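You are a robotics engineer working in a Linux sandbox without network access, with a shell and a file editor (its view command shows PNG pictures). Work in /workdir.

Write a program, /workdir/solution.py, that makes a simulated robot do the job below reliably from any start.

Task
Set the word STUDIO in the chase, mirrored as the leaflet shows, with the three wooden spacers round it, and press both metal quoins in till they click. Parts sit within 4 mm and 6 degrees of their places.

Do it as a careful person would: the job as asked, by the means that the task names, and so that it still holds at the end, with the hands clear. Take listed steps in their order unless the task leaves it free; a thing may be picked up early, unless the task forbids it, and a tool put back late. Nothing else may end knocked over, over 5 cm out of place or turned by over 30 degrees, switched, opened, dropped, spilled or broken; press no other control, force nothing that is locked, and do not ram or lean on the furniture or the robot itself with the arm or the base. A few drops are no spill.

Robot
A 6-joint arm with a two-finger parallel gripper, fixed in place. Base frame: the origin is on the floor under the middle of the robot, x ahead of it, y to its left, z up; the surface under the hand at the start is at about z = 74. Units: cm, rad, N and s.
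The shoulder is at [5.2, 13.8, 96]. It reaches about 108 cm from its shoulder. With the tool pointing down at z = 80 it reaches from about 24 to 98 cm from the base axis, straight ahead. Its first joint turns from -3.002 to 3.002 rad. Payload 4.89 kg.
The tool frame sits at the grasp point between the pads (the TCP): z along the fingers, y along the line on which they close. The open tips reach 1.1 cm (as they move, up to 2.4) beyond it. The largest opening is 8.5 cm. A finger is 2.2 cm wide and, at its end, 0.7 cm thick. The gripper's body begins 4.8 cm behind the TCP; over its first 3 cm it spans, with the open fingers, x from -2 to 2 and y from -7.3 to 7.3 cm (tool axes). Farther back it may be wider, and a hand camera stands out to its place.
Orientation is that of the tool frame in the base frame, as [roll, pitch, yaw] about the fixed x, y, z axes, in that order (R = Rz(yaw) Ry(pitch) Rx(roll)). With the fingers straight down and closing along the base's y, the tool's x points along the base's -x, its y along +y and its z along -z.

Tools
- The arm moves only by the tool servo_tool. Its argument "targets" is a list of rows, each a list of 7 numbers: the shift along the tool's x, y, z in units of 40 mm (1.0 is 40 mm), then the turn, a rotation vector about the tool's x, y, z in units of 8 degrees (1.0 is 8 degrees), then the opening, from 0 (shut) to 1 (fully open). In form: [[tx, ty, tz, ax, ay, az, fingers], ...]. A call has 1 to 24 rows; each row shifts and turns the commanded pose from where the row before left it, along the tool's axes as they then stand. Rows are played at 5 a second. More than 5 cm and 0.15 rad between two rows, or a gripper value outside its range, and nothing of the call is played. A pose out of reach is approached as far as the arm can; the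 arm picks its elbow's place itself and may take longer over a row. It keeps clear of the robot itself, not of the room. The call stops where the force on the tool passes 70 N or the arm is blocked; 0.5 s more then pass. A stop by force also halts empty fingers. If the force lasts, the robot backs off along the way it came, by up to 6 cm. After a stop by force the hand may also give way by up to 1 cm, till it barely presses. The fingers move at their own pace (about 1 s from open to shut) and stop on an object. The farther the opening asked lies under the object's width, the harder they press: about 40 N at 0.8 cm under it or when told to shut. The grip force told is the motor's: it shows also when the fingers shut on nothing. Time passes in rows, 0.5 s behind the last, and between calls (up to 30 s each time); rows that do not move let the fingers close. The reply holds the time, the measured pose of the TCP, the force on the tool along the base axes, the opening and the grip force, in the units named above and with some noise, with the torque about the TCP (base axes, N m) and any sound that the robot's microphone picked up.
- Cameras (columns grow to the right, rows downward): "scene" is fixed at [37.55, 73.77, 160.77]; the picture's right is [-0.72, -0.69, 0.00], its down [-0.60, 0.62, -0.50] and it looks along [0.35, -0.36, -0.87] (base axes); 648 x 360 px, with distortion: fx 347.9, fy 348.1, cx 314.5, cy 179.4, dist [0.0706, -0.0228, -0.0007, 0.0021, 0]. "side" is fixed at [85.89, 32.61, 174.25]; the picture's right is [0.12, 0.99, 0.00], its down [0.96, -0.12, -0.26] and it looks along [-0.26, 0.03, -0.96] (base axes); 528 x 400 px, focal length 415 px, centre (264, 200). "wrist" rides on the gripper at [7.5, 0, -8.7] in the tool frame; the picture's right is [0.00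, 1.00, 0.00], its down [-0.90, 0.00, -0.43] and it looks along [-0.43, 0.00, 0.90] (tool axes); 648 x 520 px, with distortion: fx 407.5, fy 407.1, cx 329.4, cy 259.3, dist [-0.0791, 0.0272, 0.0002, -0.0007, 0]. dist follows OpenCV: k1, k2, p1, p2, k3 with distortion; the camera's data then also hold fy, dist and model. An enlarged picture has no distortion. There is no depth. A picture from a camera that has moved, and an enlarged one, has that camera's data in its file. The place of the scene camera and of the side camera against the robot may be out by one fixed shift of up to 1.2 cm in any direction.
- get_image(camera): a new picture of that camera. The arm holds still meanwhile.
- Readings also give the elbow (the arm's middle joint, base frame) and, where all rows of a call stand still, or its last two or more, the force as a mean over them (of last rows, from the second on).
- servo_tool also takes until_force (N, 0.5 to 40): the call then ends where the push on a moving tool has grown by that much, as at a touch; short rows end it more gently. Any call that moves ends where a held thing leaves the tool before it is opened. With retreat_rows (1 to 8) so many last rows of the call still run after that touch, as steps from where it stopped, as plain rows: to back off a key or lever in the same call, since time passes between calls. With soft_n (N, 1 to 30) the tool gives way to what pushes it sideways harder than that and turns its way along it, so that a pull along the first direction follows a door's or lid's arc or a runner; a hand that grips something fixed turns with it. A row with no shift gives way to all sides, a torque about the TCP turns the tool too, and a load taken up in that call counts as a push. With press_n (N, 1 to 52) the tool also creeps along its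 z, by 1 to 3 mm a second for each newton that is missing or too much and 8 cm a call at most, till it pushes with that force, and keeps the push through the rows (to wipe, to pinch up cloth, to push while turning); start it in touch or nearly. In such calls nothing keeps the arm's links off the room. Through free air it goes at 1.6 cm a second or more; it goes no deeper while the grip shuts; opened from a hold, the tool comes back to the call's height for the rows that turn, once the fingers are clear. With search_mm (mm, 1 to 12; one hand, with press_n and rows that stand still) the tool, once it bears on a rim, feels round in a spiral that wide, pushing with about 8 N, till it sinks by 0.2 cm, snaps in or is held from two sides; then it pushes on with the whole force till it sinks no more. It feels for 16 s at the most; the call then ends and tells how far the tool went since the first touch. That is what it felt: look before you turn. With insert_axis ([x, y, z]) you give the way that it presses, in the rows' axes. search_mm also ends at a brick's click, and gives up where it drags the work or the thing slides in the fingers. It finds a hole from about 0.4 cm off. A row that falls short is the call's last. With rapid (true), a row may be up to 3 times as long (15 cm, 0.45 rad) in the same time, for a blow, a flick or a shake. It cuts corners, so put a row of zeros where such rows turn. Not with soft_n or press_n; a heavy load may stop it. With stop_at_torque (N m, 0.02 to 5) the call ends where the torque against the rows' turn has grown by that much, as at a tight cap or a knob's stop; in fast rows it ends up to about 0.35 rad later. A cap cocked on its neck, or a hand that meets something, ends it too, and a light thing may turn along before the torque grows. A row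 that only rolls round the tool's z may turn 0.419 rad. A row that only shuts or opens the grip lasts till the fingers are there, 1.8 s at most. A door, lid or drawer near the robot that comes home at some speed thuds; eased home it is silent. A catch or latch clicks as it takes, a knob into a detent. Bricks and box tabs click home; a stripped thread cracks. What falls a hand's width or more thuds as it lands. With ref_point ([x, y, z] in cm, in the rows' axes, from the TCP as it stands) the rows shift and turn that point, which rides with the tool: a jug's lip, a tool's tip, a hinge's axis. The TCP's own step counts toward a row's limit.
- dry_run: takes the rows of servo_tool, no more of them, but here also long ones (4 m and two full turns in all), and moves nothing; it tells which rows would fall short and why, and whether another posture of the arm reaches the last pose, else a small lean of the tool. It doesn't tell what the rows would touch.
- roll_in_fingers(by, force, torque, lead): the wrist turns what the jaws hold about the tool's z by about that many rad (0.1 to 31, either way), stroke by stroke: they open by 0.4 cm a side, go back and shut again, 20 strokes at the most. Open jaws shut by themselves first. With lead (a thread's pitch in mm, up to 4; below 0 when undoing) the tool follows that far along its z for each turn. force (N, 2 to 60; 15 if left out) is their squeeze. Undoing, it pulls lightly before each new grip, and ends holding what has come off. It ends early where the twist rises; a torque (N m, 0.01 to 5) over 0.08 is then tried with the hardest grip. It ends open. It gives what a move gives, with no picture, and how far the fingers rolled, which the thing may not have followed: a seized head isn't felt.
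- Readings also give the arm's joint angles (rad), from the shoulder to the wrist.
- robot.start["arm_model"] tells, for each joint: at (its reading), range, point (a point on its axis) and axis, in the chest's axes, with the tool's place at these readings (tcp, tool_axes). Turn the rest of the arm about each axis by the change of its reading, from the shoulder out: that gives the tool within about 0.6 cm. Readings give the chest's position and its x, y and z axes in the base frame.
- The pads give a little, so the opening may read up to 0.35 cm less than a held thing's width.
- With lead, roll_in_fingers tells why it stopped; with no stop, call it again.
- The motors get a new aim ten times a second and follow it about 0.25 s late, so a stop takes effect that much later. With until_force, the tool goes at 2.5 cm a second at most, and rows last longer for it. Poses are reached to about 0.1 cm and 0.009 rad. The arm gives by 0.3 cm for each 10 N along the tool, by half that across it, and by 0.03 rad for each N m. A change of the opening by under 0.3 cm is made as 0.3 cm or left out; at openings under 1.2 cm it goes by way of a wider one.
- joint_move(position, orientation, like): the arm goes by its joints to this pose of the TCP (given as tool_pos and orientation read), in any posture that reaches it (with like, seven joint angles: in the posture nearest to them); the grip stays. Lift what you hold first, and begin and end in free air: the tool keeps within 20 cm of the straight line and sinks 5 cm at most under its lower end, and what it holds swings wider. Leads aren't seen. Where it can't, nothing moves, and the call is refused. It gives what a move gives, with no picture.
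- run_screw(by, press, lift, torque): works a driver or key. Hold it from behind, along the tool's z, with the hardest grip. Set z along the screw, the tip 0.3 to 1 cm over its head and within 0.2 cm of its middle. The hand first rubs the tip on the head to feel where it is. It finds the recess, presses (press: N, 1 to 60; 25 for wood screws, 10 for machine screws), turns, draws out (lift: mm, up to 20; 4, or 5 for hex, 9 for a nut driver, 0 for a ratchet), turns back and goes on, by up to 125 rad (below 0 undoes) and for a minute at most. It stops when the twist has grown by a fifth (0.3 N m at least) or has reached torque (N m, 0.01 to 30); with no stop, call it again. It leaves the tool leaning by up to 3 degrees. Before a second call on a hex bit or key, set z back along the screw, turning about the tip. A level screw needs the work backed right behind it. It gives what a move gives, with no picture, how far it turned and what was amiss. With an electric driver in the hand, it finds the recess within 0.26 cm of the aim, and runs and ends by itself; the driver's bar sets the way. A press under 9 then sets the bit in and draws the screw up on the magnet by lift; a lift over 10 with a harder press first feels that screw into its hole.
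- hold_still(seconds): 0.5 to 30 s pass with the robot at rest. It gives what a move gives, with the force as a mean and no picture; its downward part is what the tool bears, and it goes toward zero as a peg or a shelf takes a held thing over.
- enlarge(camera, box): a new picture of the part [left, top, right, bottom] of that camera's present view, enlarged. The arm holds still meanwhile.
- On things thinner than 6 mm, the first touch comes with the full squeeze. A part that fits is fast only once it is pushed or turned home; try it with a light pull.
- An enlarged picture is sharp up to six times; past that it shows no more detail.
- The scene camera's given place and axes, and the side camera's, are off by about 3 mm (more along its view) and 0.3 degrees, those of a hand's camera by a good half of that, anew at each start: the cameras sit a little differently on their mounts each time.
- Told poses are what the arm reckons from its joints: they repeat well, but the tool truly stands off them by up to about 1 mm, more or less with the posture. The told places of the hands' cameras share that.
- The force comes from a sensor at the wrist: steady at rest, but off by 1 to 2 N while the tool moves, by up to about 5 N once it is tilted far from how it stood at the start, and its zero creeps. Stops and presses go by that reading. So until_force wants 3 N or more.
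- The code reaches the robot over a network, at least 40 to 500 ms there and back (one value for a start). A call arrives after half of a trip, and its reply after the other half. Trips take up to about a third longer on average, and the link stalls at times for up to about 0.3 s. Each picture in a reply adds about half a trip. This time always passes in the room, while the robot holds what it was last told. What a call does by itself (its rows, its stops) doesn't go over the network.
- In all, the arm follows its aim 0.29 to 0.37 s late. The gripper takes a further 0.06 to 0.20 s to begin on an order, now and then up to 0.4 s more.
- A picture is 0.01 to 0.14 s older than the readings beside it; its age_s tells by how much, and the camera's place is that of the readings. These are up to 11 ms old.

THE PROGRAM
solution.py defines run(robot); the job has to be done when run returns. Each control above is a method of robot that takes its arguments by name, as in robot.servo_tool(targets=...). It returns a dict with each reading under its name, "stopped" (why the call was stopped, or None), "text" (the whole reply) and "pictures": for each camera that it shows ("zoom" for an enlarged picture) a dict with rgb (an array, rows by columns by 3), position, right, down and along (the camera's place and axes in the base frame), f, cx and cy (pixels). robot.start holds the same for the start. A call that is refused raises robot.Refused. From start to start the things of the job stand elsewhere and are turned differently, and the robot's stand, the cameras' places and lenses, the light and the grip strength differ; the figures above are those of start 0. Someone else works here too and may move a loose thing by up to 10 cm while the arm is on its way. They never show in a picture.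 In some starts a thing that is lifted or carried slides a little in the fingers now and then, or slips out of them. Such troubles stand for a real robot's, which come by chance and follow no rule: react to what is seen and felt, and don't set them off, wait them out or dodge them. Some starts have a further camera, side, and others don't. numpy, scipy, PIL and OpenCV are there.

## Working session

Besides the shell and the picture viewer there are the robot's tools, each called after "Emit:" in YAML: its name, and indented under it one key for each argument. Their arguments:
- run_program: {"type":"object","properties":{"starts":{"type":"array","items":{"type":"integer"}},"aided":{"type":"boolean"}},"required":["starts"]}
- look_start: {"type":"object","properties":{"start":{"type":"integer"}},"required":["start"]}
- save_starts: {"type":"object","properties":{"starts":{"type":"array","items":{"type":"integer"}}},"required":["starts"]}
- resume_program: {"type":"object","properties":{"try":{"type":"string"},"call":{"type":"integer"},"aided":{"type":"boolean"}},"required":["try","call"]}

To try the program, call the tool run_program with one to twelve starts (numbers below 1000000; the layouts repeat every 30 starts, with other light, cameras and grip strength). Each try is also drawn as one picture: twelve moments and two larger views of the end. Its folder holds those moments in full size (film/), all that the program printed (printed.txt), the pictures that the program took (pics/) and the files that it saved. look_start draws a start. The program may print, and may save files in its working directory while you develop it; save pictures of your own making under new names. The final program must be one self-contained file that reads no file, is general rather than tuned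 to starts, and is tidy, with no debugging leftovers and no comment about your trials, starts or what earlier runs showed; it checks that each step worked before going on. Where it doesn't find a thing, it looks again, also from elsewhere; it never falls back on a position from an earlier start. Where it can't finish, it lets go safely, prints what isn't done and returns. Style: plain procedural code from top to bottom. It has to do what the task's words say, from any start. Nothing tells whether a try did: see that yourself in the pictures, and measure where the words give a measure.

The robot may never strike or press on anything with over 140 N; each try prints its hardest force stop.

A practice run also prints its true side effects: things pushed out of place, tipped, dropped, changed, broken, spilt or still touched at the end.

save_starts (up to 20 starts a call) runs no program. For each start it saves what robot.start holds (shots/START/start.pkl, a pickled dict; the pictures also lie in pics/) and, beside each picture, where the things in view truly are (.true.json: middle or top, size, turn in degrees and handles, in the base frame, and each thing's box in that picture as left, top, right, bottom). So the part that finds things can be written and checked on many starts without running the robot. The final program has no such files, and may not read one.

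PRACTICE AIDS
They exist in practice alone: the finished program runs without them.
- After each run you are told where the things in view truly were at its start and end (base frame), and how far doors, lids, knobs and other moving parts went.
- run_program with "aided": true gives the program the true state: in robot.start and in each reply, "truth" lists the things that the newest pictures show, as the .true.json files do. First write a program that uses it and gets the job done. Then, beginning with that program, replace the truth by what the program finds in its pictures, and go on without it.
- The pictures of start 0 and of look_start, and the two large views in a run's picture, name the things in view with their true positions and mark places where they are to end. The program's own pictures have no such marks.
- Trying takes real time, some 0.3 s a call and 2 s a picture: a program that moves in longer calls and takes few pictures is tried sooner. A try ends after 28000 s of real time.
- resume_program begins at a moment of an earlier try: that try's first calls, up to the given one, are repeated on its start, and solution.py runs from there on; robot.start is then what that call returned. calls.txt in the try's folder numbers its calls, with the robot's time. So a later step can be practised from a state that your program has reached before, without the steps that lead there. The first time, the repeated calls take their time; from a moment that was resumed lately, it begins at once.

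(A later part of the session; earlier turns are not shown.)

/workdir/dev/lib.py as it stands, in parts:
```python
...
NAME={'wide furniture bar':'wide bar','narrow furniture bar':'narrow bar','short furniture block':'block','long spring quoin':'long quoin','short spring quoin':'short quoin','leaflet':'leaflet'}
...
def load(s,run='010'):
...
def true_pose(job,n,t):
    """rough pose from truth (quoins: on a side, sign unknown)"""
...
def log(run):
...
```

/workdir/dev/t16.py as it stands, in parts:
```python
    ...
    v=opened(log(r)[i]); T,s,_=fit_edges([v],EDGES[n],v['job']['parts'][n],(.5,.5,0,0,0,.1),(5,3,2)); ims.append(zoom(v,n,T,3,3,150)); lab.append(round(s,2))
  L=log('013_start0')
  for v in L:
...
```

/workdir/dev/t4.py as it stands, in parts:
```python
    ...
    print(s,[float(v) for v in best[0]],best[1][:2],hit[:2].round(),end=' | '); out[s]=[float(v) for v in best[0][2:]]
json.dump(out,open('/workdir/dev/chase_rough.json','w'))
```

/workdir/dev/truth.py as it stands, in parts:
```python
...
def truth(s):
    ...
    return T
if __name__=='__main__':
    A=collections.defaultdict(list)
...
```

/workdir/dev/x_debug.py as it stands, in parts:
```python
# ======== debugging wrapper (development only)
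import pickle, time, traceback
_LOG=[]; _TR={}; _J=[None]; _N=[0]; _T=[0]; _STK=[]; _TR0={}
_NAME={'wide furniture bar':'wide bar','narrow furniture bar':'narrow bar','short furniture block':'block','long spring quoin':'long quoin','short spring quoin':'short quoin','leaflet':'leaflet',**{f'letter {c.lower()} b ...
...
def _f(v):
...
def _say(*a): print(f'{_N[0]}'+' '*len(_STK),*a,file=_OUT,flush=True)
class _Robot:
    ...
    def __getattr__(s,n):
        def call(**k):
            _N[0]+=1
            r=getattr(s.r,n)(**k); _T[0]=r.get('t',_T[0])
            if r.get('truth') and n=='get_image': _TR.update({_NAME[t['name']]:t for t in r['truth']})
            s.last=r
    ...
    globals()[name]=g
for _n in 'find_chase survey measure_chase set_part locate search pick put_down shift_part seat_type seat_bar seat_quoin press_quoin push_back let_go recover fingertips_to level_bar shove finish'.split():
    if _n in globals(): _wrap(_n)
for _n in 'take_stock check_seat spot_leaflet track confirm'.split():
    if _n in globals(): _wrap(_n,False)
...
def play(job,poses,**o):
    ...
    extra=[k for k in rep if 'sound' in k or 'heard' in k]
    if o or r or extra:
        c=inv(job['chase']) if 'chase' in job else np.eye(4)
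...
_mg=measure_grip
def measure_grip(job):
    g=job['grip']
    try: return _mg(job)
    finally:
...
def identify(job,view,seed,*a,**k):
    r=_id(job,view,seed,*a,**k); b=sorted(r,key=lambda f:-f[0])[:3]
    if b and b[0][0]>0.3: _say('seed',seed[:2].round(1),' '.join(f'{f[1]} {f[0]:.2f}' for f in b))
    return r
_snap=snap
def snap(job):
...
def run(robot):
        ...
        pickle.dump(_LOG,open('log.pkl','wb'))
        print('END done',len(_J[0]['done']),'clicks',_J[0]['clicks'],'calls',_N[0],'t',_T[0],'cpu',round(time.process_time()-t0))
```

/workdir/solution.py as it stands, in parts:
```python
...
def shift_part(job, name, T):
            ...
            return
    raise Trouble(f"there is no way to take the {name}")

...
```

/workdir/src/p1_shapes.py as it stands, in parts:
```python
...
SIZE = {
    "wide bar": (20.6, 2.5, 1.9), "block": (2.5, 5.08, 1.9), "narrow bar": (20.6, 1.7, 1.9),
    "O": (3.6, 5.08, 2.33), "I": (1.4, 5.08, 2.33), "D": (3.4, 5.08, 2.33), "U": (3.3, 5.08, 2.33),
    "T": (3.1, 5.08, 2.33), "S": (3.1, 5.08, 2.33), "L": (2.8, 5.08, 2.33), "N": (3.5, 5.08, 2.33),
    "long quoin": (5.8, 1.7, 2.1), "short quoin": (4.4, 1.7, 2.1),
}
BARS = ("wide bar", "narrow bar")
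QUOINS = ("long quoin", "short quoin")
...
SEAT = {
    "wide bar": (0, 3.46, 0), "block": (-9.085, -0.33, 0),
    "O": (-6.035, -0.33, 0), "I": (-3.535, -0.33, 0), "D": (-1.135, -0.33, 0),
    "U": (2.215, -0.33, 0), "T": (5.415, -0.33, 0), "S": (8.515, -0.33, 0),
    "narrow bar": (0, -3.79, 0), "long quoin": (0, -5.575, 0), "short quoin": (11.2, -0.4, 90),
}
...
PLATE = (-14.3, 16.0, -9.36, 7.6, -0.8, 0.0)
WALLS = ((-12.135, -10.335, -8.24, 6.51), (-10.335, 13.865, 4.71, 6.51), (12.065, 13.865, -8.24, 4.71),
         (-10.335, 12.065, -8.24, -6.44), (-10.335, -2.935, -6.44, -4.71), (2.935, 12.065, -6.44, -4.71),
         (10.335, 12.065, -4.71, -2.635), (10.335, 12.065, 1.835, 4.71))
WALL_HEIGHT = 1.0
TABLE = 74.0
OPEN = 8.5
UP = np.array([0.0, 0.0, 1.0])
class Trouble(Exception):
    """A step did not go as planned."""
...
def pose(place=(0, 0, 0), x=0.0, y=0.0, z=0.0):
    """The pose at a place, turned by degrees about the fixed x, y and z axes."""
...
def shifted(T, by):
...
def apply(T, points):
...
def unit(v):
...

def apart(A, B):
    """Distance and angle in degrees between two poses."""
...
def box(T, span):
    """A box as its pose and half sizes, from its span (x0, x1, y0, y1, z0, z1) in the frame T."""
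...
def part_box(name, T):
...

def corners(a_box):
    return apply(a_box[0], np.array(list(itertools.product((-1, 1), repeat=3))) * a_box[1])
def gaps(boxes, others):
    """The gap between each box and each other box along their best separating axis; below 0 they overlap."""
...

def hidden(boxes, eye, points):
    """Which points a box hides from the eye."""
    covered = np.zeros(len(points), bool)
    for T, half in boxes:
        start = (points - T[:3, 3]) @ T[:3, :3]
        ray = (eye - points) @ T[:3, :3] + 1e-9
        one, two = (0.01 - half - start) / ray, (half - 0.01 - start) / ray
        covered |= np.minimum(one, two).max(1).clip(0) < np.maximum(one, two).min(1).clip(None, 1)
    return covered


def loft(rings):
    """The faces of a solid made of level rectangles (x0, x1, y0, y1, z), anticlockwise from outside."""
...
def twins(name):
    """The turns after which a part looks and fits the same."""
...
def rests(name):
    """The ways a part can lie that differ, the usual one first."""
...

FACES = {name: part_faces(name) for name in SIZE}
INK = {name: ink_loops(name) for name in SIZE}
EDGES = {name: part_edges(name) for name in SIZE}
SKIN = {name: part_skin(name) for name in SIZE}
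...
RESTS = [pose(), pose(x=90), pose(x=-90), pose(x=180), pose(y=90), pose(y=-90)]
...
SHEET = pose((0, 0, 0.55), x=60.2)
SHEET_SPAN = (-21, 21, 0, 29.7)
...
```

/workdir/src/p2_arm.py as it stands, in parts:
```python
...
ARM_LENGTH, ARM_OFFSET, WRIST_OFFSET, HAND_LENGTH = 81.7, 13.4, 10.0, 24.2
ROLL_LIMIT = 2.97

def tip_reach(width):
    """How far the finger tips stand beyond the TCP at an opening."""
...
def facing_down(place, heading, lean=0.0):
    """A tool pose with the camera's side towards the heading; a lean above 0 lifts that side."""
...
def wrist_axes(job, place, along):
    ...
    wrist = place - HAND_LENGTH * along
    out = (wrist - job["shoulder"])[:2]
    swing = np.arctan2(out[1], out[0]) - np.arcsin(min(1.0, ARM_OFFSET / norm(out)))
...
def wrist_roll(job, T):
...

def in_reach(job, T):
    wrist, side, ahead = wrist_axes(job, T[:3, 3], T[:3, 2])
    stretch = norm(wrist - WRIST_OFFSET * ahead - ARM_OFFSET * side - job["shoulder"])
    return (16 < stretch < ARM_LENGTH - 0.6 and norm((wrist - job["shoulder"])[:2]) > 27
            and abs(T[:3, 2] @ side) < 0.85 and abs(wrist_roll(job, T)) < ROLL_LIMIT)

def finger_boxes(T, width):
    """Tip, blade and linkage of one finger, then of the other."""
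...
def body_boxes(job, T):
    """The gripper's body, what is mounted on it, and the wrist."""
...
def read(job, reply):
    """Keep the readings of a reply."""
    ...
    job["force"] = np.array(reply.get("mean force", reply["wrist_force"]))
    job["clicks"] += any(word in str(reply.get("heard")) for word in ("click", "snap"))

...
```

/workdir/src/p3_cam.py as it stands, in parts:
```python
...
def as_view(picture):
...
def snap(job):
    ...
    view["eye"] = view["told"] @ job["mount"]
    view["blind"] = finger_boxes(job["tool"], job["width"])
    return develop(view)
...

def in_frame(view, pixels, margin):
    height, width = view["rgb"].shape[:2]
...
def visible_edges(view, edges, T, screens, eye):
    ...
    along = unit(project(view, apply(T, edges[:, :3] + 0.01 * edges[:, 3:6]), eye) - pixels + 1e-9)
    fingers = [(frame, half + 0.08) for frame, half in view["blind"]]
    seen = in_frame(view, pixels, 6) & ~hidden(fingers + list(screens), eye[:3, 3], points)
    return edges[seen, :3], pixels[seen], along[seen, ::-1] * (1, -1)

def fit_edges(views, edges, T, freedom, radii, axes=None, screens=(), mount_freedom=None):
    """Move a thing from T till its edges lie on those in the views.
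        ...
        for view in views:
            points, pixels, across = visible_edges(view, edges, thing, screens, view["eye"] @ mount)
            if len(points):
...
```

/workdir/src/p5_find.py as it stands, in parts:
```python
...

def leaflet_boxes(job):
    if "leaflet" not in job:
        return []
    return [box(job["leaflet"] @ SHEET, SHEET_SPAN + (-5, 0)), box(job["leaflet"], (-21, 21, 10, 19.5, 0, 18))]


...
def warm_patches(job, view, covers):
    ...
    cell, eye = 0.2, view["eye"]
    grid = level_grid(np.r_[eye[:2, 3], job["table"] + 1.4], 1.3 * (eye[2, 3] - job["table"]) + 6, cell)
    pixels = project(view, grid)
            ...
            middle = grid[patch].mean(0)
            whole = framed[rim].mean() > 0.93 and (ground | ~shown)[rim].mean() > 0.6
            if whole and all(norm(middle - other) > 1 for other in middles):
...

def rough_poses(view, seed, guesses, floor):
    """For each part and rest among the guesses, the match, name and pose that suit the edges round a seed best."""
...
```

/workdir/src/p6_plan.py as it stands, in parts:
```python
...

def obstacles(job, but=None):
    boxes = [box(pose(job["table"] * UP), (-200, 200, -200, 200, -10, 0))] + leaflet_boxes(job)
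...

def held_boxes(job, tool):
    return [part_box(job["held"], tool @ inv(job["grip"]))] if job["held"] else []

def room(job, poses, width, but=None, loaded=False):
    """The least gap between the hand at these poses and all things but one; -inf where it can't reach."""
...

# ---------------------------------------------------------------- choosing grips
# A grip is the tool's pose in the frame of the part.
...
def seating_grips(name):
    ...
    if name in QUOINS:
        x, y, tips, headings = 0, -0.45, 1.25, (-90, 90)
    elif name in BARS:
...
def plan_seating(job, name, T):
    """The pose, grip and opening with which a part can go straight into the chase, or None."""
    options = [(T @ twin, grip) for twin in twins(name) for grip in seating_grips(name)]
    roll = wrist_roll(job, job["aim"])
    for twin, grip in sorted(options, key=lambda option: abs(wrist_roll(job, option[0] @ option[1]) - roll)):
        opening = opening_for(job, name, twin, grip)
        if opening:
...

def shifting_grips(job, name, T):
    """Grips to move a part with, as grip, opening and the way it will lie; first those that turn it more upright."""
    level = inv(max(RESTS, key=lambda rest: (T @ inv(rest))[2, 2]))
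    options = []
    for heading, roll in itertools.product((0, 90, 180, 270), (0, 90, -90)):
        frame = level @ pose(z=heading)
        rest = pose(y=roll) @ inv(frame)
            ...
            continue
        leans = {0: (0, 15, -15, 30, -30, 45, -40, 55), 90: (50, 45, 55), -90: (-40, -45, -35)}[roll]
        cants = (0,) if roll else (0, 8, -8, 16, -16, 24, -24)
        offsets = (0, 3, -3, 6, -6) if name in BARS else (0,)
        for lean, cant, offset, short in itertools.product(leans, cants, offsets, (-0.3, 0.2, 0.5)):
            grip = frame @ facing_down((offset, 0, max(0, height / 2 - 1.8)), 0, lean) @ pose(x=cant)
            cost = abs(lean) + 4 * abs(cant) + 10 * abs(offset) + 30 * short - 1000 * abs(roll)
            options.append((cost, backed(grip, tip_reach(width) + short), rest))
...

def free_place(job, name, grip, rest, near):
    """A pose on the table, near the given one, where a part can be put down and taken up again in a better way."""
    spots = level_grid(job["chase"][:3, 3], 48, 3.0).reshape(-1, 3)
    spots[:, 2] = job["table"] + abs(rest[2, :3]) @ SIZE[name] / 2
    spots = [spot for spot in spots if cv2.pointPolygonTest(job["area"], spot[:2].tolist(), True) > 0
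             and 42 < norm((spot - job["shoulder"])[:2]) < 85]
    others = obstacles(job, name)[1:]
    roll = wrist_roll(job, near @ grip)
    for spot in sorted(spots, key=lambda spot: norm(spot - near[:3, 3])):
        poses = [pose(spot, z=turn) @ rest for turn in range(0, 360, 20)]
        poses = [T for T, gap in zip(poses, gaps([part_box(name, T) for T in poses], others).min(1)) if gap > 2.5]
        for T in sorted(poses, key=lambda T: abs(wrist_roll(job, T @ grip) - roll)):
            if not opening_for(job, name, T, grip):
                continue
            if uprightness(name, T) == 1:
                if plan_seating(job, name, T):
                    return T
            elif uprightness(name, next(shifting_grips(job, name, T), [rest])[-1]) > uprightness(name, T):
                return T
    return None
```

View /workdir/v/a.png

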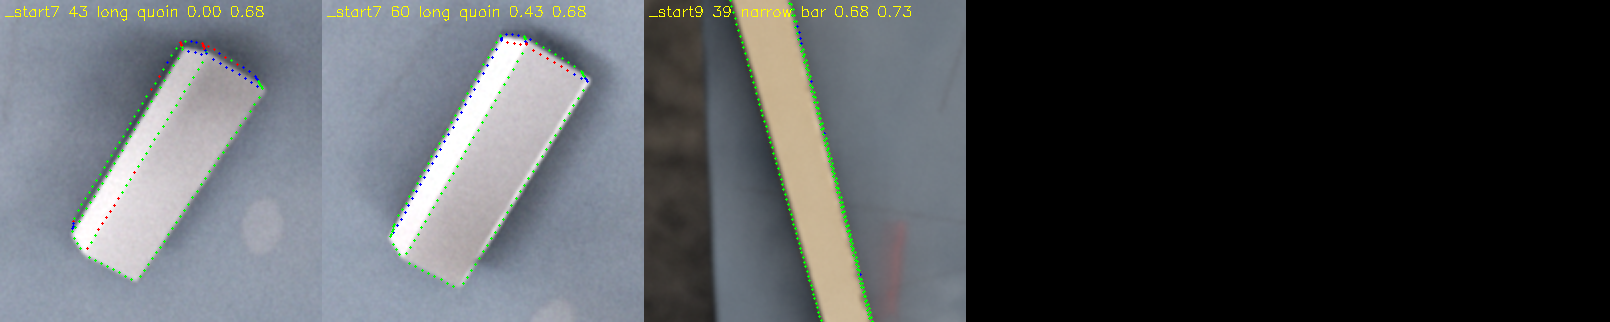

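```bash
cd /workdir && python3 - <<'E'
p='src/p5_find.py'; s=open(p).read()
a=s.index('def rough_poses')
s=s[:a]+'''def rough_poses(view, seed, guesses):
    """For each guess of a part and the way it lies: the match, name and pose that suit the edges at a seed best,
    and the same for the opposite turn."""
    eye, middle = view["eye"], project(view, seed)
    cell = 0.16 * scale_at(view, seed)
    field = cv2.GaussianBlur(edge_field(view), (0, 0), 0.56 * cell)
    field = (sample(field, level_grid(np.zeros(3), 100, 1)[..., :2] * cell + middle) @ (1, 1j)).ravel()
    shifts = level_grid(np.zeros(3), 9, 1)[..., :2].reshape(-1, 2).astype(int)
    to_table = inv(project(view, seed + np.eye(3)[:2]) - middle) * cell
    found = []
    for name, rest in guesses:
        place = seed + (half_extent(name, rest, 2) - SEED_HEIGHT) * UP
        fits = []
        for turn in range(0, 180, 2) if name in BARS else range(0, 360, 6):
            T = pose(place, z=turn) @ rest
            _, pixels, across = visible_edges(view, EDGES[name][::2], T, [], eye)
            cells = ((pixels - middle) / cell).round().clip(-90, 90).astype(int) + 100
            values = field[(shifts @ (201, 1))[:, None] + cells @ (201, 1)]
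            match = (values @ (across @ (1, -1j)) ** 2).real / (len(cells) + 12)
            fits.append((match.max(), name, shifted(T, np.r_[shifts[match.argmax()] @ to_table, 0])))
        best = int(np.argmax([fit[0] for fit in fits]))
        found += [fits[best]] + ([] if name in BARS else [fits[best - len(fits) // 2]])
    return found


def colour_match(job, views, name, T):
    """How much of a part's upper side is in sight and has the part's colours, from 0 to 1."""
    skin = SKIN[name][SKIN[name][:, 3:6] @ T[2, :3] > 0.55]
    points = apply(T, skin[:, :3])
    match, count = np.zeros((2, len(skin)))
    for view in views:
        pixels = project(view, points)
        seen = in_frame(view, pixels, 2) & ~hidden(view["blind"] + fixtures(job, name), view["eye"][:3, 3], points)
        tint, own = sample(view["tint"], pixels[None])[0] - job["white"], skin[:, 6:]
        depth = np.clip((tint * own).sum(1) / (own * own).sum(1), 0.4, 2.0)
        match += seen * np.exp(-(norm(tint - depth[:, None] * own, axis=1) / 0.06) ** 2)
        count += seen
    return float(np.mean(match / np.maximum(count, 1)))


def fit_part(job, views, name, T):
    """Refine a part's pose, flat on the table or, given several views, anywhere. Returns score, name and pose."""
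    views = [view for view in views if in_frame(view, project(view, T[:3, 3]), 10)][:3]
    if not views:
        return 0.0, name, T
    radii = 1.2 + scale_at(views[0], T[:3, 3]) * np.array([0.4, 0.3, 0.22, 0.12, 0.06])
    screens = fixtures(job, name)
    lying = min(RESTS, key=lambda rest: -(T @ inv(rest))[2, 2])
    level = T @ inv(lying)
    flat = pose((*T[:2, 3], job["table"] + half_extent(name, lying, 2)), z=heading_of(level[:3, 0])) @ lying
    flat, support, _ = fit_edges(views, EDGES[name], flat, (0.5, 0.5, 0, 0, 0, 0.1), radii[2:], screens)
    fits = [(flat, support)]
    if len(views) > 1 and support < 0.8:
        for some, steps in ((views[:1], radii[1:4]), (views, radii)):
            T, support, _ = fit_edges(some, EDGES[name], T, (0.5, 0.5, 0.5, 0.15, 0.15, 0.1), steps, screens)
        fits.append((T, support - 0.08))
    best = (0.0, name, T)
    for T, support in fits:
        if gaps([part_box(name, T)], screens + [table_box(job)]).min() > -0.3:
            best = max(best, (support * np.sqrt(colour_match(job, views, name, T)), name, T), key=lambda fit: fit[0])
    return best


def identify(job, views, seeds, guesses, count):
    """The likeliest parts at the seeds, each as score, name and pose."""
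    rough = [fit for seed in seeds for fit in rough_poses(views[0], seed, guesses)]
    rough = sorted(rough, key=lambda fit: -fit[0])[:5 * count]
    rough.sort(key=lambda fit: -fit[0] * (0.3 + colour_match(job, views[:1], *fit[1:])))
    return [fit_part(job, views, name, T) for _, name, T in rough[:count]]


def note_parts(job, fits):
    """Keep the best fit of each part, if it is good and its place is not taken. Returns the parts kept."""
    placed = {}
    for score, name, T in sorted(fits, key=lambda fit: -fit[0]):
        taken = [part_box(*item) for item in placed.items()] + [table_box(job)]
        if score > SURE and name not in placed and gaps([part_box(name, T)], taken).min() > -0.4:
            placed[name] = T
    job["parts"].update(placed)
    return placed


def spot_parts(job, views, wanted=None):
    """Fits for the patches in the views that no other known part accounts for."""
    covers = leaflet_boxes(job) + [part_box(name, job["parts"][name]) for name in job["done"]]
    loose = [name for name in SIZE if name not in job["done"] and name != job["held"]]
    guesses = [(name, rest) for name in loose for rest in rests(name)[:None if name == wanted else 1]]
    settled = [T[:2, 3] for name, T in job["parts"].items() if name != wanted]
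    fits = []
    for index, view in enumerate(views):
        for seed in warm_patches(job, view, covers + held_boxes(job, job["tool"])):
            if all(norm(seed[:2] - place) > 0.9 for place in settled):
                fits += identify(job, views[index:] + views[:index], [seed], guesses, 6)
                settled += [T[:2, 3] for score, _, T in fits if score > 0.75]
    return fits


def survey(job, distance, spread):
    """Pictures of the table all round the chase. Notes where the leaflet stands."""
    spots = spread * np.array([(-26, -5, 0), (-26, 18, 0), (0, 14, 0), (26, 18, 0), (26, -5, 0), (0, -7, 0)])
    views = [view for view in (look_from_above(job, spot, distance) for spot in apply(job["chase"], spots)) if view]
    leaflet, support = spot_leaflet(job, views)
    if support > 0.3:
        job["leaflet"] = leaflet
    return views


def look_twice(job, point, distance):
    """Near pictures of a place from two sides."""
    options = [(cost, camera_pose(job, point, distance + more, heading, slant)) for heading in range(0, 360, 30)
               for cost, more, slant in ((0, 0, 21), (70, 0, 3), (90, 3, 33), (140, 10, 8), (160, 14, 28), (220, 18, 45))]
    views = []
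    for _ in range(2):
        roll = wrist_roll(job, job["aim"])
        for _, tool in sorted(options, key=lambda option: option[0] + 40 * abs(wrist_roll(job, option[1]) - roll)):
            ray = unit((tool @ job["camera"])[:3, 3] - point)
            if all(ray @ unit(view["eye"][:3, 3] - point) < 0.92 for view in views) and room(job, [tool], OPEN) > 1.5:
                travel(job, tool, OPEN)
                views.append(snap(job))
                break
    return views


def rummage(job, name, near):
    """Fits for a part that may lie any way up, on or against other things, near a place."""
    views = look_twice(job, near, 33 if name in BARS else 25)
    slope = 5 if name in BARS else 24
    tilts = (pose(), pose(x=24), pose(x=-24), pose(y=slope), pose(y=-slope))
    seeds = level_grid(np.r_[near[:2], job["table"] + SEED_HEIGHT], 5.2, 2.6).reshape(-1, 3)
    for seed in seeds:
        column = seed + np.arange(0.2 - SEED_HEIGHT, 2, 0.2)[:, None] * UP
        seed[2] += 0.2 * hidden(obstacles(job, name), seed + 4 * UP, column).sum()
    guesses = [(name, tilt @ rest) for rest in rests(name) for tilt in tilts]
    return identify(job, views, seeds, guesses, 40) if views else []


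def search(job, name, near):
    """Look for a part round the place where it was last, then all over the table."""
    if near is not None:
        views = look_twice(job, near, 42)
        if name in note_parts(job, spot_parts(job, views, name)) or note_parts(job, rummage(job, name, near)):
            return
    for distance, spread in ((44, 1.5), (52, 0.8)):
        if name in note_parts(job, spot_parts(job, survey(job, distance, spread), name)):
            return
    raise Trouble("it was not found")


def locate(job, name):
    """The pose of a part, confirmed by near pictures."""
    near = None
    for _ in range(4):
        if name not in job["parts"]:
            search(job, name, near)
        near = job["parts"][name][:3, 3]
        views = look_twice(job, near, 31 if name in BARS else 21)
        before = job["parts"].pop(name)
        found = note_parts(job, [fit_part(job, views, name, before)] + spot_parts(job, views, name))
        if name in found and apart(found[name], before)[0] < 2.5:
            return found[name]
    raise Trouble("it could not be made out")


'''
s=s.replace('''def leaflet_boxes(job):
    if "leaflet" not in job:
        return []
    return [box(job["leaflet"] @ SHEET, SHEET_SPAN + (-5, 0)), box(job["leaflet"], (-21, 21, 10, 19.5, 0, 18))]
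''','''SEED_HEIGHT = 1.4  # a seed is a point this far above the ground, round which a part is looked for
SURE = 0.5  # the score from which a fit counts
''')
s=s.replace('job["table"] + 1.4]','job["table"] + SEED_HEIGHT]')
s=s.replace("(ground | ~shown)[rim].mean() > 0.6","(ground | ~shown)[rim].mean() > 0.4")
open(p,'w').write(s)

p='src/p3_cam.py'; s=open(p).read()
s=s.replace('''def in_frame(''','''def scale_at(view, point):
    """Pixels per cm."""
    return view["focal"][0] / norm(point - view["eye"][:3, 3])


def in_frame(''')
s=s.replace('''    fingers = [(frame, half + 0.08) for frame, half in view["blind"]]
    seen = in_frame(view, pixels, 6) & ~hidden(fingers + list(screens), eye[:3, 3], points)''','''    seen = in_frame(view, pixels, 6) & ~hidden(screens, eye[:3, 3], points)''')
s=s.replace('''visible_edges(view, edges, thing, screens, view["eye"] @ mount)''','''visible_edges(view, edges, thing, [*view["blind"], *screens], view["eye"] @ mount)''')
s=s.replace('''view["blind"] = finger_boxes(job["tool"], job["width"])''','''view["blind"] = [(T, half + 0.08) for T, half in finger_boxes(job["tool"], job["width"])]''')
s=s.replace("radii, axes=None, screens=(), mount_freedom=None)","radii, screens=(), axes=None, mount_freedom=None)")
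open(p,'w').write(s)

p='src/p1_shapes.py'; s=open(p).read()
s=s.replace('''def apart(A, B):''','''def heading_of(v):
    return np.degrees(np.arctan2(v[1], v[0]))


def apart(A, B):''')
s=s.replace('''def corners(a_box):''','''def half_extent(name, T, axis):
    """How far a part at T reaches from its middle along an axis."""
    return abs(T[axis, :3]) @ SIZE[name] / 2


def corners(a_box):''')
a=s.index('def hidden('); b=s.index('def loft')
s=s[:a]+'''def hidden(boxes, eye, points):
    """Which points a box hides from the eye."""
    if not boxes:
        return np.zeros(len(points), bool)
    T, half = (np.array(v) for v in zip(*boxes))
    start, ray = (points - T[:, None, :3, 3]) @ T[:, :3, :3], (eye - points) @ T[:, :3, :3] + 1e-9
    one, two = (0.01 - half[:, None] - start) / ray, (half[:, None] - 0.01 - start) / ray
    return (np.minimum(one, two).max(2).clip(0) < np.maximum(one, two).min(2).clip(None, 1)).any(0)


'''+s[b:]
s=s.replace('''FACES = {name''','''def rest_of(T):
    """The way of lying flat that is nearest to a pose."""
    return max(RESTS, key=lambda rest: T[2, :3] @ rest[2, :3])


FACES = {name''')
open(p,'w').write(s)
p='src/p5_find.py'; s=open(p).read()
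s=s.replace('''    lying = min(RESTS, key=lambda rest: -(T @ inv(rest))[2, 2])
    level = T @ inv(lying)
    flat = pose((*T[:2, 3], job["table"] + half_extent(name, lying, 2)), z=heading_of(level[:3, 0])) @ lying
''','''    rest = rest_of(T)
    flat = pose((*T[:2, 3], job["table"] + half_extent(name, rest, 2)), z=heading_of(T @ rest[0])) @ rest
''')
open(p,'w').write(s)

p='src/p6_plan.py'; s=open(p).read()
a=s.index('def obstacles'); b=s.index('def held_boxes')
s=s[:a]+'''def table_box(job, height=0.0):
    return box(pose(job["table"] * UP), (-200, 200, -200, 200, -10, height))


def leaflet_boxes(job):
    if "leaflet" not in job:
        return []
    return [box(job["leaflet"] @ SHEET, SHEET_SPAN + (-5, 0)), box(job["leaflet"], (-21, 21, 10, 19.5, 0, 18))]


def fixtures(job, but=None):
    """The leaflet, the chase and the parts that are set, as boxes."""
    spans = [PLATE] + [wall + (0, WALL_HEIGHT) for wall in WALLS] if "chase" in job else []
    return (leaflet_boxes(job) + [box(job["chase"], span) for span in spans]
            + [part_box(name, job["parts"][name]) for name in job["done"] if name != but])


def obstacles(job, but=None):
    """All that is on the table, as boxes."""
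    loose = [part_box(name, T) for name, T in job["parts"].items() if name != but and name not in job["done"]]
    return fixtures(job, but) + loose


'''+s[b:]
a=s.index('def room('); b=s.index('# ---------------------------------------------------------------- choosing grips')
s=s[:a]+'''def room(job, poses, width, but=None, travelling=False):
    """The least gap between the hand at these poses and all things but one; -inf where it can't reach.

    When travelling, what it holds counts too, and a part may lie anywhere on the table.
    """
    if not all(in_reach(job, T, 0 if travelling else 1) for T in poses):
        return -np.inf
    hand = [piece for T in poses
            for piece in finger_boxes(T, width) + body_boxes(job, T) + travelling * held_boxes(job, T)]
    return gaps(hand, obstacles(job, but) + [table_box(job, 2.2 * travelling)]).min()


def route(job, start, goal, widths):
    """The lowest clear way from above one pose to above another: straight, or bent towards the front of the chase."""
    bends = [(0, 0.5)] + list(itertools.product((0.5, 1), (0.5, 0, 1)) if "chase" in job else ())
    options = itertools.product((0, 1, 2, 3, 4, 6, 9, 13, 18, 24, 30), bends)
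    for rise, (bend, turned) in sorted(options, key=lambda option: option[0] + 7 * option[1][0]):
        level = min(start[2, 3], goal[2, 3]) + rise
        first, last = (raised(job, T, level) for T in (start, goal))
        if any(room(job, [first, last], width, travelling=True) < 0.7 for width in widths):
            continue
        poses = [first] + way(job, first, last, 3.0)
        if bend:
            middle = (first[:3, 3] + last[:3, 3]) / 2
            middle[:2] += bend * (apply(job["chase"], (0, -8, 0)) - middle)[:2]
            corner = poses[round(turned * (len(poses) - 1))]
            corner = shifted(corner, middle - corner[:3, 3])
            poses = [first] + way(job, first, corner, 3.0) + way(job, corner, last, 3.0)
        if all(room(job, poses, width, travelling=True) > 0.7 for width in widths):
            return poses
    raise Trouble("there is no clear way")


def raised(job, T, level):
    """A pose lifted to a level, and drawn in by a little where the arm would fall short."""
    inward = unit((job["shoulder"] - T[:3, 3]) * (1, 1, 0))
    lifted = [shifted(T, max(0, level - T[2, 3]) * (UP + share * inward)) for share in (0, 0.25, 0.5)]
    return next((T for T in lifted if in_reach(job, T, 0.3)), lifted[0])


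def travel(job, goal, opening=None):
    """Go up, across and down to a pose, setting the fingers on the way across."""
    poses = route(job, job["aim"], goal, {job["width"], job["width"] if opening is None else opening})
    stopped = poses[0][2, 3] > job["aim"][2, 3] and move(job, poses[0])
    job["opening"] = job["opening"] if opening is None else opening
    stopped = stopped or play(job, poses[1:] + poses[-1:] * max(1, 6 - len(poses)))
    stopped = stopped or (poses[-1][2, 3] > goal[2, 3] and move(job, goal))
    if stopped or apart(job["tool"], goal)[0] > 0.8:
        raise Trouble(stopped or "the arm fell short")


'''+s[b:]
s=s.replace('''    options = [(T @ twin, grip) for twin in twins(name) for grip in seating_grips(name)]
    roll = wrist_roll(job, job["aim"])
    for twin, grip in sorted(options, key=lambda option: abs(wrist_roll(job, option[0] @ option[1]) - roll)):
        opening = opening_for(job, name, twin, grip)''','''    seat = job["chase"] @ seat_of(name)
    options = [(abs(wrist_roll(job, T @ twin @ grip) - wrist_roll(job, seat @ grip)), T @ twin, grip)
               for grip in seating_grips(name) if room(job, [backed(seat @ grip, 3)], 6, name) > 0.7
               for twin in twins(name)]
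    for _, twin, grip in sorted(options, key=lambda option: option[0]):
        opening = opening_for(job, name, twin, grip)''')
s=s.replace('''x, y, tips, headings = 0, -0.45, 1.25, (-90, 90)''','''x, y, tips, headings = 0, -0.45, 1.15, (-90,) if name == "long quoin" else (-90, 90)''')
s=s.replace('''    level = inv(max(RESTS, key=lambda rest: (T @ inv(rest))[2, 2]))
''','').replace("frame = level @ pose(z=heading)","frame = inv(rest_of(T)) @ pose(z=heading)")
a=s.index('def free_place')
s=s[:a]+'''def free_place(job, name, grip, rest, near):
    """A pose on the table, near the given one, where a part can be put down and taken up again in a better way."""
    middle = np.r_[job["chase"][:2, 3], job["table"] + half_extent(name, rest, 2)]
    spots = [spot for spot in level_grid(middle, 48, 3.0).reshape(-1, 3)
             if cv2.pointPolygonTest(job["area"], spot[:2].tolist(), True) > 2
             and 38 < norm((spot - job["shoulder"])[:2]) < 84]
    roll = wrist_roll(job, near @ grip)
    for spot in sorted(spots, key=lambda spot: norm(spot - near[:3, 3])):
        poses = [pose(spot, z=turn) @ rest for turn in range(0, 360, 15)]
        clearances = gaps([part_box(name, T) for T in poses], obstacles(job, name)).min(1)
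        poses = [T for T, gap in zip(poses, clearances) if gap > 2.2]
        for T in sorted(poses, key=lambda T: abs(wrist_roll(job, T @ grip) - roll)):
            if not opening_for(job, name, T, grip):
                continue
            if plan_seating(job, name, T) if uprightness(name, T) == 1 else any(shifting_grips(job, name, T, True)):
                return T
    return None


def plan_shift(job, name, T):
    """The grip, opening and place with which a part gets more upright or, failing that, easier to take."""
    for rolling in (True, False):
        for grip, opening, rest in itertools.islice(shifting_grips(job, name, T, rolling), 10):
            place = free_place(job, name, grip, rest, T)
            if place is not None:
                return grip, opening, place
    return None


'''
s=s.replace('''def shifting_grips(job, name, T):
    """Grips to move a part with, as grip, opening and the way it will lie; first those that turn it more upright."""''','''def shifting_grips(job, name, T, rolling):
    """Grips to move a part with, or to roll it more upright, best first, as grip, opening and the way it will lie."""''')
s=s.replace("itertools.product((0, 90, 180, 270), (0, 90, -90))","itertools.product((0, 90, 180, 270), (90, -90) if rolling else (0,))")
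s=s.replace(" + 30 * short - 1000 * abs(roll)"," + 30 * short")
s=s.replace('''        leans = {0: (0, 15, -15, 30, -30, 45, -40, 55), 90: (50, 45, 55), -90: (-40, -45, -35)}[roll]
        cants = (0,) if roll else (0, 8, -8, 16, -16, 24, -24)
''','''        leans = {0: (0, 15, -15, 30, -30, 45, -40, 55), 90: (50, 55), -90: (-40, -35)}[roll]
        cants, shorts = ((0,), (0.25, 0.55)) if roll else ((0, 8, -8, 16, -16, 24, -24), (-0.3, 0.2, 0.5))
''').replace("offsets, (-0.3, 0.2, 0.5)):","offsets, shorts):")
open(p,'w').write(s)

p='src/p2_arm.py'; s=open(p).read()
s=s.replace('''def in_reach(job, T):
''','''def in_reach(job, T, margin=1.0):
    """Whether the arm gets to a pose in its usual posture; a margin of 1 leaves room for small moves round it."""
''')
s=s.replace('''    return (16 < stretch < ARM_LENGTH - 0.6 and norm((wrist - job["shoulder"])[:2]) > 27
            and abs(T[:3, 2] @ side) < 0.85 and abs(wrist_roll(job, T)) < ROLL_LIMIT)''','''    return (16 + 2 * margin < stretch < ARM_LENGTH - 0.4 - 0.8 * margin
            and norm((wrist - job["shoulder"])[:2]) > 25 + 2 * margin
            and abs(T[:3, 2] @ side) < 0.88 - 0.04 * margin and abs(wrist_roll(job, T)) < ROLL_LIMIT - 0.08 * margin)''')
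s=s.replace("ROLL_LIMIT = 2.97","ROLL_LIMIT = 3.0")
open(p,'w').write(s)
E
cat > src/p7_work.py <<'E'
# ---------------------------------------------------------------- handling a part

def held_pose(job):
    return job["tool"] @ inv(job["grip"])


def holding(job):
    return job["width"] > span_of(job["held"], job["grip"]) - 0.45


def check_hold(job):
    if job["held"] and not holding(job):
        raise Trouble("it slipped out of the fingers")


def pick(job, name, T, grip, opening):
    """Take up a part, after a last look that it is still there."""
    tool, width = T @ grip, span_of(name, grip)
    travel(job, backed(tool, 3.2), opening)
    view = snap(job)
    seen, support, _ = fit_edges([view], EDGES[name], T, (0.2, 0.2, 0.05, 0, 0, 0.02), (7, 5, 3), fixtures(job))
    if support * colour_match(job, [view], name, seen) ** 0.25 < 0.35 or apart(seen, T)[0] > 0.45:
        raise Trouble("it is no longer where it was")
    met = move(job, tool, 0.4, until_force=5)
    if not met:
        set_fingers(job, width - 0.9)
    if met or abs(job["width"] - width) > 0.35:
        set_fingers(job, opening)
        move(job, backed(job["aim"], 3))
        raise Trouble("the fingers did not get hold of it")
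    job["held"], job["grip"] = name, inv(T) @ job["tool"]
    job["grip"][:3, :3] = grip[:3, :3]
    job["grip"][np.argmax(abs(grip[:3, 1])), 3] = grip[np.argmax(abs(grip[:3, 1])), 3]
    del job["parts"][name]
    move(job, shifted(job["aim"], 1.5 * UP), 0.7)
    check_hold(job)


def let_go(job, spare):
    """Open the fingers by a little and draw the hand back."""
    name, job["held"] = job["held"], None
    job["parts"][name] = held_pose(job)
    set_fingers(job, max(job["width"], span_of(name, job["grip"])) + spare)
    move(job, backed(job["aim"], 3), 1.0)


def measure_grip(job, view):
    """See whether the part has slid or turned in the fingers. Returns whether it was made out."""
    best, support = None, 0.35
    wide = (18, 14, 10, 7, 5, 4, 3)
    for freedom, radii, doubt in (((0.2, 0.03, 0, 0, 0, 0.003), wide[4:], 0), ((0.4, 0.03, 0.4, 0, 0, 0.003), wide, 0.1),
                                  ((0.4, 0.05, 0.4, 0.05, 0.1, 0.01), wide, 0.25)):
        T, fit, _ = fit_edges([view], EDGES[job["held"]], held_pose(job), freedom, radii, axes=job["tool"])
        if fit - doubt > support:
            best, support = T, fit - doubt
    if best is not None:
        job["grip"] = inv(best) @ job["tool"]
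    return best is not None


def put_down(job, T):
    """Set the held part on the table, after a look that the place is free."""
    over = shifted(T, 2.8 * UP)
    travel(job, over @ job["grip"])
    check_hold(job)
    view = snap(job)
    measure_grip(job, view)
    note_parts(job, spot_parts(job, [view]))
    if gaps([part_box(job["held"], T)], obstacles(job)).min() < 1:
        raise Trouble("the free place has been taken")
    settle(job, over @ job["grip"])
    met = feel(job, -3.6 * UP, step=0.25)
    check_hold(job)
    if not met or held_pose(job)[2, 3] > T[2, 3] + 1:
        raise Trouble("it did not come down on the table")
    let_go(job, 1.0)


# ---------------------------------------------------------------- work in the chase

def in_chase(job):
    """The pose of the held part in the chase's frame."""
    return inv(job["chase"]) @ held_pose(job)


def misfit(job, name, T):
    """How far the worst corner of a part is from where it belongs."""
    home = corners(part_box(name, job["chase"] @ seat_of(name)))
    return min(norm(corners(part_box(name, T @ twin)) - home, axis=1).max() for twin in twins(name))


def grope(job, by, force=4.0, step=0.12):
    """Shift the tool along the chase's axes. Returns whether it met something."""
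    met = feel(job, job["chase"][:3, :3] @ by, force, step)
    check_hold(job)
    return met


def bring_over(job, T, height):
    """Bring the held part over a pose in the chase's frame, see how it is held, and lower it to a height above it."""
    over = job["chase"] @ shifted(T, 3.1 * UP)
    travel(job, over @ job["grip"])
    for _ in range(2):
        check_hold(job)
        if not measure_grip(job, snap(job)):
            raise Trouble("it has shifted in the fingers")
        settle(job, over @ job["grip"])
        if not grope(job, (height - 3.1) * UP, step=0.3):
            return
        move(job, over @ job["grip"], 1.0)
    raise Trouble("it met something on its way down")


def fingertips_to(job, place, heading):
    """Bring the tips of the shut fingers down to a place in the chase. Returns the height that they got to."""
    over = job["chase"] @ facing_down((place[0], place[1], 4.2 + tip_reach(0)), heading)
    travel(job, over, 0)
    settle(job, over)
    grope(job, (place[2] - 4.2) * UP, step=0.3)
    return (inv(job["chase"]) @ job["tool"])[2, 3] - tip_reach(0)


def shove(job, name, axis, sign, aside=0.0, beyond=0.5):
    """Push a part along one of the chase's axes with the fingertips, till it stops or is at its place."""
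    T, seat, ahead = inv(job["chase"]) @ job["parts"][name], seat_of(name), sign * np.eye(3)[axis]
    start = np.r_[T[:2, 3], 1.2] - (half_extent(name, T, axis) + 1.6) * ahead + aside * np.eye(3)[1 - axis]
    if fingertips_to(job, start, -90 * axis) > T[2, 3] + 0.7:
        raise Trouble("the fingers can't get behind it")
    grope(job, ((seat[:3, 3] - start) @ ahead - half_extent(name, seat, axis) - 1.1 + beyond) * ahead, 5.0, 0.2)
    move(job, shifted(job["aim"], -0.4 * job["chase"][:3, :3] @ ahead))
    move(job, shifted(job["aim"], 3 * UP))
    T[axis, 3] = seat[axis, 3]
    job["parts"][name] = job["chase"] @ T


def seat_type(job, name):
    """Lower the block or a letter in front of its place and against its left neighbour, then push it back."""
    entry = shifted(seat_of(name), (0.55, -1.45, 0))
    bring_over(job, entry, 0.5 if name == "block" else 1.45)
    if not grope(job, (-1.2, 0, 0)) or abs(in_chase(job)[0, 3] - SEAT[name][0]) > 0.45:
        raise Trouble("it does not meet its neighbour where it should")
    move(job, shifted(job["aim"], 0.06 * job["chase"][:3, 0]))
    if not grope(job, -2 * UP, step=0.2) or in_chase(job)[2, 3] - entry[2, 3] > 0.6:
        raise Trouble("it does not reach the bed")
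    let_go(job, 0.5)
    shove(job, name, 1, 1)


def seat_bar(job, name):
    """Dip a bar's left end into the chase, slide it up to the wall, and lower the rest."""
    bring_over(job, shifted(seat_of(name), (0.7, -0.5, 0)), 1.35)
    if name == "narrow bar":
        if not grope(job, (0, 1.1, 0)):
            raise Trouble("it does not meet the letters")
        move(job, shifted(job["aim"], -0.04 * job["chase"][:3, 1]))
    move(job, job["aim"] @ pose(y=4.5), until_force=5)
    if not grope(job, (-1.7, 0, 0)):
        raise Trouble("its end does not go in")
    T = seat_of(name)
    T[:2, 3] = in_chase(job)[:2, 3] + (0.07, 0)
    move(job, job["chase"] @ T @ job["grip"], 0.12, until_force=4)
    let_go(job, 0.7)
    job["parts"][name] = job["chase"] @ T
    if name == "wide bar":
        shove(job, name, 1, 1)


def seat_quoin(job, name):
    """Stand a quoin in its pocket."""
    bring_over(job, seat_of(name), 1.4)
    grope(job, -1.7 * UP)
    if in_chase(job)[2, 3] - seat_of(name)[2, 3] > 0.8:
        raise Trouble("it does not go into its pocket")
    let_go(job, 0.8)


def press_quoin(job, name):
    """Press on a quoin, harder and harder till it clicks."""
    x, y, turn = SEAT[name]
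    fingertips_to(job, (x, y, 1.9), -turn)
    for force in (30, 52):
        play(job, [job["aim"]] * 20, press_n=force)
        if job["clicked"]:
            break
    move(job, shifted(job["aim"], 3 * UP), 1.0)


def coax(job, name):
    """Push home a wooden part that lies just beside its place, or partly on the rim."""
    T = inv(job["chase"]) @ job["parts"][name]
    x, y = T[:2, 3] - SEAT[name][:2]
    if name in BARS:
        if abs(x) > 0.06:
            shove(job, name, 0, -np.sign(x), beyond=0.03)
        lagging = -np.sign(T[0, 0] * T[1, 0])
        for aside in (6 * lagging, -6 * lagging):
            shove(job, name, 1, 1, aside)
        for end in (-8.5, 8.5):
            fingertips_to(job, (end, SEAT[name][1], 1.6), 0)
    else:
        if x > 0.15:
            shove(job, name, 0, -1)
        shove(job, name, 1, 1)


def recover(job):
    """After a mishap, get the hand clear, and put down on the table what it still holds."""
    for _ in range(3):
        name, job["aim"] = job["held"], job["tool"]
        if name and not holding(job):
            job["parts"][name] = shifted(held_pose(job), (job["table"] + 1.5 - held_pose(job)[2, 3]) * UP)
            job["held"] = None
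        move(job, raised(job, job["aim"], job["table"] + 8), 1.0)
        if not job["held"]:
            return
        place = free_place(job, name, job["grip"], rest_of(held_pose(job)), held_pose(job))
        if place is None:
            break
        try:
            put_down(job, place)
        except Trouble as trouble:
            print(f"{name}: {trouble}")
    if job["held"]:
        feel(job, (job["table"] - job["aim"][2, 3]) * UP, step=0.3)
        let_go(job, 1.0)


# ---------------------------------------------------------------- the job

def advance(job, name):
    """Look where a part is and take the next step with it. Returns whether it is set."""
    T = locate(job, name)
    off = misfit(job, name, T)
    if off < 0.4 and (name not in QUOINS or job["clicked"]):
        return True
    if name in QUOINS and off < 0.9:
        press_quoin(job, name)
    elif name not in QUOINS and off < 2.8:
        coax(job, name)
    elif plan := plan_seating(job, name, T):
        pick(job, name, *plan)
        job["clicked"] = False
        (seat_bar if name in BARS else seat_quoin if name in QUOINS else seat_type)(job, name)
    elif plan := plan_shift(job, name, T):
        pick(job, name, T, *plan[:2])
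        put_down(job, plan[2])
    else:
        raise Trouble("there is no way to take it")
    return False


def set_part(job, name):
    job["clicked"] = False
    for _ in range(14):
        try:
            if advance(job, name):
                job["done"].append(name)
                return
        except Trouble as trouble:
            print(f"{name}: {trouble}")
            recover(job)
    raise Trouble(f"the {name} could not be set")


def run(robot):
    start = robot.start
    job = {"robot": robot, "clicked": False, "opening": OPEN, "table": TABLE, "mount": np.eye(4), "parts": {}, "done": [],
           "held": None, "shoulder": np.add(start["chest position"], start["arm_model"]["point"][0])}
    read(job, start)
    job["aim"] = job["tool"]
    job["camera"] = inv(job["tool"]) @ as_view(start["pictures"]["wrist"])["eye"]
    find_chase(job)
    views = survey(job, 44, 1.0)
    measure_chase(job)
    note_parts(job, spot_parts(job, [dict(view, eye=view["eye"] @ job["mount"]) for view in views]))
    job["area"] = cv2.convexHull(np.vstack([corners(a_box)[:, :2] for a_box in obstacles(job)]).astype(np.float32))
    for name in SEAT:
        set_part(job, name)
E
python3 - <<'E'
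p='/workdir/src/p2_arm.py'; s=open(p).read()
s=s.replace('job["clicks"] += any','job["clicked"] |= any')
open(p,'w').write(s)
p='/workdir/dev/x_debug.py'; s=open(p).read()
s=s.replace("_J[0]['clicks']","_C[0]").replace("_LOG=[];","_LOG=[]; _C=[0];")
s=s.replace("    if o or r or extra:","    _C[0]+='snap' in str(rep.get('heard'))\n    if o or r or extra:")
s=s.replace("def measure_grip(job):","def measure_grip(job,view):").replace("_mg(job)","_mg(job,view)").replace("_S[-2:]","_S[-3:]")
s=s.replace("level_bar shove finish","coax shove rummage").replace("take_stock check_seat spot_leaflet track confirm","spot_leaflet misfit").replace(" fingertips_to "," ").replace("_say('seed',seed[:2].round(1)","_say('seed',seed[0][:2].round(1)")
s=s.replace('''_snap=snap''','''_np=note_parts
def note_parts(job,fits):
    r=_np(job,fits)
    if r: _say('noted',*[f"{n}:{max(f[0] for f in fits if f[1]==n):.2f}" for n in r])
    return r
_cm=colour_match
def colour_match(job,views,name,T):
    r=_cm(job,views,name,T)
    if _STK and _STK[-1]=='pick': _say('last look',_f(_S[-1]),_f(r))
    return r
_snap=snap''')
s=s.replace("import pickle, time, traceback","import pickle, time, traceback, warnings; warnings.filterwarnings('ignore','Gimbal')")
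s=s.replace("            _N[0]+=1\n","            _N[0]+=1\n            if _N[0]>1100: raise RuntimeError('too long')\n")
open(p,'w').write(s)
E
dev/mk.sh
cat > dev/plansim.py <<'E'
# kinematic stand-in for the robot: tests planning on all layouts with randomly moved parts
from lib import *
import lib,json,collections
from truth import truth
G=vars(lib)
CH=json.load(open('/workdir/dev/chase_rough.json'))
ST=collections.Counter()
def play(job,poses,**o):
    for T in poses:
        if not in_reach(job,T,-0.3): ST['unreach']+=1; print('   UNREACHABLE pose',T[:3,3].round(1))
        if job['held']: job['top']=max(job['top'],corners(held_boxes(job,T)[0])[:,2].min()-74); job['rows']+=1
    job['aim']=job['tool']=poses[-1]
    if not job['held']: job['width']=job['opening']
G['play']=play
def layout(s):
    tr=truth(s); c=CH[str(s)] if isinstance(CH,dict) else CH[s]
    job=dict(clicked=False,opening=OPEN,width=OPEN,table=74.,mount=np.eye(4),parts={},done=[],held=None,shoulder=J0['shoulder'],camera=J0['camera'])
    job['chase']=pose((c[0],c[1],74.8),z=-90); t=tr['leaflet']; job['leaflet']=pose((*t['centre'][:2],74),z=t['yaw'])@pose((0,-9.65,0))
    job['parts']={NAME[n]:true_pose(job,NAME[n],t) for n,t in tr.items() if n!='leaflet'}
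    job['aim']=job['tool']=facing_down((55,20,95),180)
    job["area"] = cv2.convexHull(np.vstack([corners(b)[:, :2] for b in obstacles(job)]).astype(np.float32))
    return job
J0=log('013_start0')[12]['job']
G['snap']=lambda job: dict(eye=job['tool']@job['camera'])
def take(job,name,T,grip,op):
    travel(job,backed(T@grip,3.2),op); move(job,T@grip); job['held'],job['grip']=name,grip; job['width']=span_of(name,grip); del job['parts'][name]; move(job,shifted(job['aim'],1.5*UP))
def sim(s,seed):
    rng=np.random.default_rng(seed*100+s); job=layout(s); out=[]
    for name in SEAT:
        if name not in job['parts']: job['parts'][name]=job['chase']@seat_of(name); job['done'].append(name); continue
        if seed:
            for _ in range(50):
                a=rng.uniform(0,6.28); T=shifted(job['parts'][name],rng.uniform(4,9)*np.array([np.cos(a),np.sin(a),0]))
                if gaps([part_box(name,T)],obstacles(job,name)).min()>.8 and T[0,3]>job['chase'][0,3]-20: job['parts'][name]=T; break
        job['top']=job['rows']=0; t0=time.time()
        try:
            for k in range(6):
                T=job['parts'][name]
                nv=len(look_twice(job,T[:3,3],31 if name in BARS else 21))
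                if nv<2: out.append(f'{name}:{nv}views')
                if plan:=plan_seating(job,name,T):
                    take(job,name,*plan); travel(job,job['chase']@shifted(seat_of(name),3.1*UP)@job['grip']); move(job,job['chase']@seat_of(name)@job['grip']); let_go(job,.5)
                    for h in (-90,0): travel(job,job['chase']@facing_down((SEAT[name][0],-5.9,6.6),h),0)
                    break
                plan=plan_shift(job,name,T)
                if not plan: raise Trouble('no way to take')
                cant=abs(np.degrees(np.arcsin((T@plan[0])[2,1])))
                ST[f'cant{cant:.0f}']+=1
                if cant>1: out.append(f'{name}:cant{cant:.0f}')
                take(job,name,T,*plan[:2]); travel(job,shifted(plan[2],2.8*UP)@job['grip']); move(job,plan[2]@job['grip']); let_go(job,1)
            else: raise Trouble('loop')
            if job['top']>6.5: out.append(f"{name}:high{job['top']:.0f}")
        except Trouble as e:
            ST['fail']+=1; out.append(f"FAIL {name} {e} held={job['held']} r={norm(T[:2,3]-job['shoulder'][:2]):.0f} leaf={apply(inv(job['leaflet']),T[:3,3])[:2].round(0)}")
            job['held']=None; job['aim']=job['tool']=facing_down((55,20,95),180)
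        if time.time()-t0>8: out.append(f'{name}:{time.time()-t0:.0f}s')
        job['parts'][name]=job['chase']@seat_of(name); job['done'].append(name)
    if out: print(s,seed,*out,flush=True)
if __name__=='__main__':
    for seed in map(int,sys.argv[1:]):
        for s in range(30): sim(s,seed)
    print(dict(ST))
E
cd dev; head -c 200 chase_rough.json; echo; export OMP_NUM_THREADS=1; (python3 plansim.py 0 > /tmp/a 2>&1 & python3 plansim.py 1 > /tmp/b 2>&1; wait); cat /tmp/a /tmp/b
```

```text
{"0": [69.2, 35.6], "1": [63.2, 19.1], "2": [68.9, 35.0], "3": [74.3, 25.7], "4": [68.0, 30.5], "5": [68.3, 30.5], "6": [53.3, 31.4], "7": [72.8, 32.0], "8": [57.5, 19.7], "9": [67.1, 25.4], "10": [58
Traceback (most recent call last):
  File "/workdir/dev/plansim.py", line 61, in <module>
    for s in range(30): sim(s,seed)
                        ~~~^^^^^^^^
  File "/workdir/dev/plansim.py", line 28, in sim
    rng=np.random.default_rng(seed*100+s); job=layout(s); out=[]
                                               ~~~~~~^^^
  File "/workdir/dev/plansim.py", line 18, in layout
    job['chase']=pose((c[0],c[1],74.8),z=-90); t=tr['leaflet']; job['leaflet']=pose((*t['centre'][:2],74),z=t['yaw'])@pose((0,-9.65,0))
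                                                 ~~^^^^^^^^^^^
KeyError: 'leaflet'
Traceback (most recent call last):
  File "/workdir/dev/plansim.py", line 61, in <module>
    for s in range(30): sim(s,seed)
                        ~~~^^^^^^^^
  File "/workdir/dev/plansim.py", line 28, in sim
    rng=np.random.default_rng(seed*100+s); job=layout(s); out=[]
                                               ~~~~~~^^^
  File "/workdir/dev/plansim.py", line 18, in layout
    job['chase']=pose((c[0],c[1],74.8),z=-90); t=tr['leaflet']; job['leaflet']=pose((*t['centre'][:2],74),z=t['yaw'])@pose((0,-9.65,0))
                                                 ~~^^^^^^^^^^^
KeyError: 'leaflet'
```

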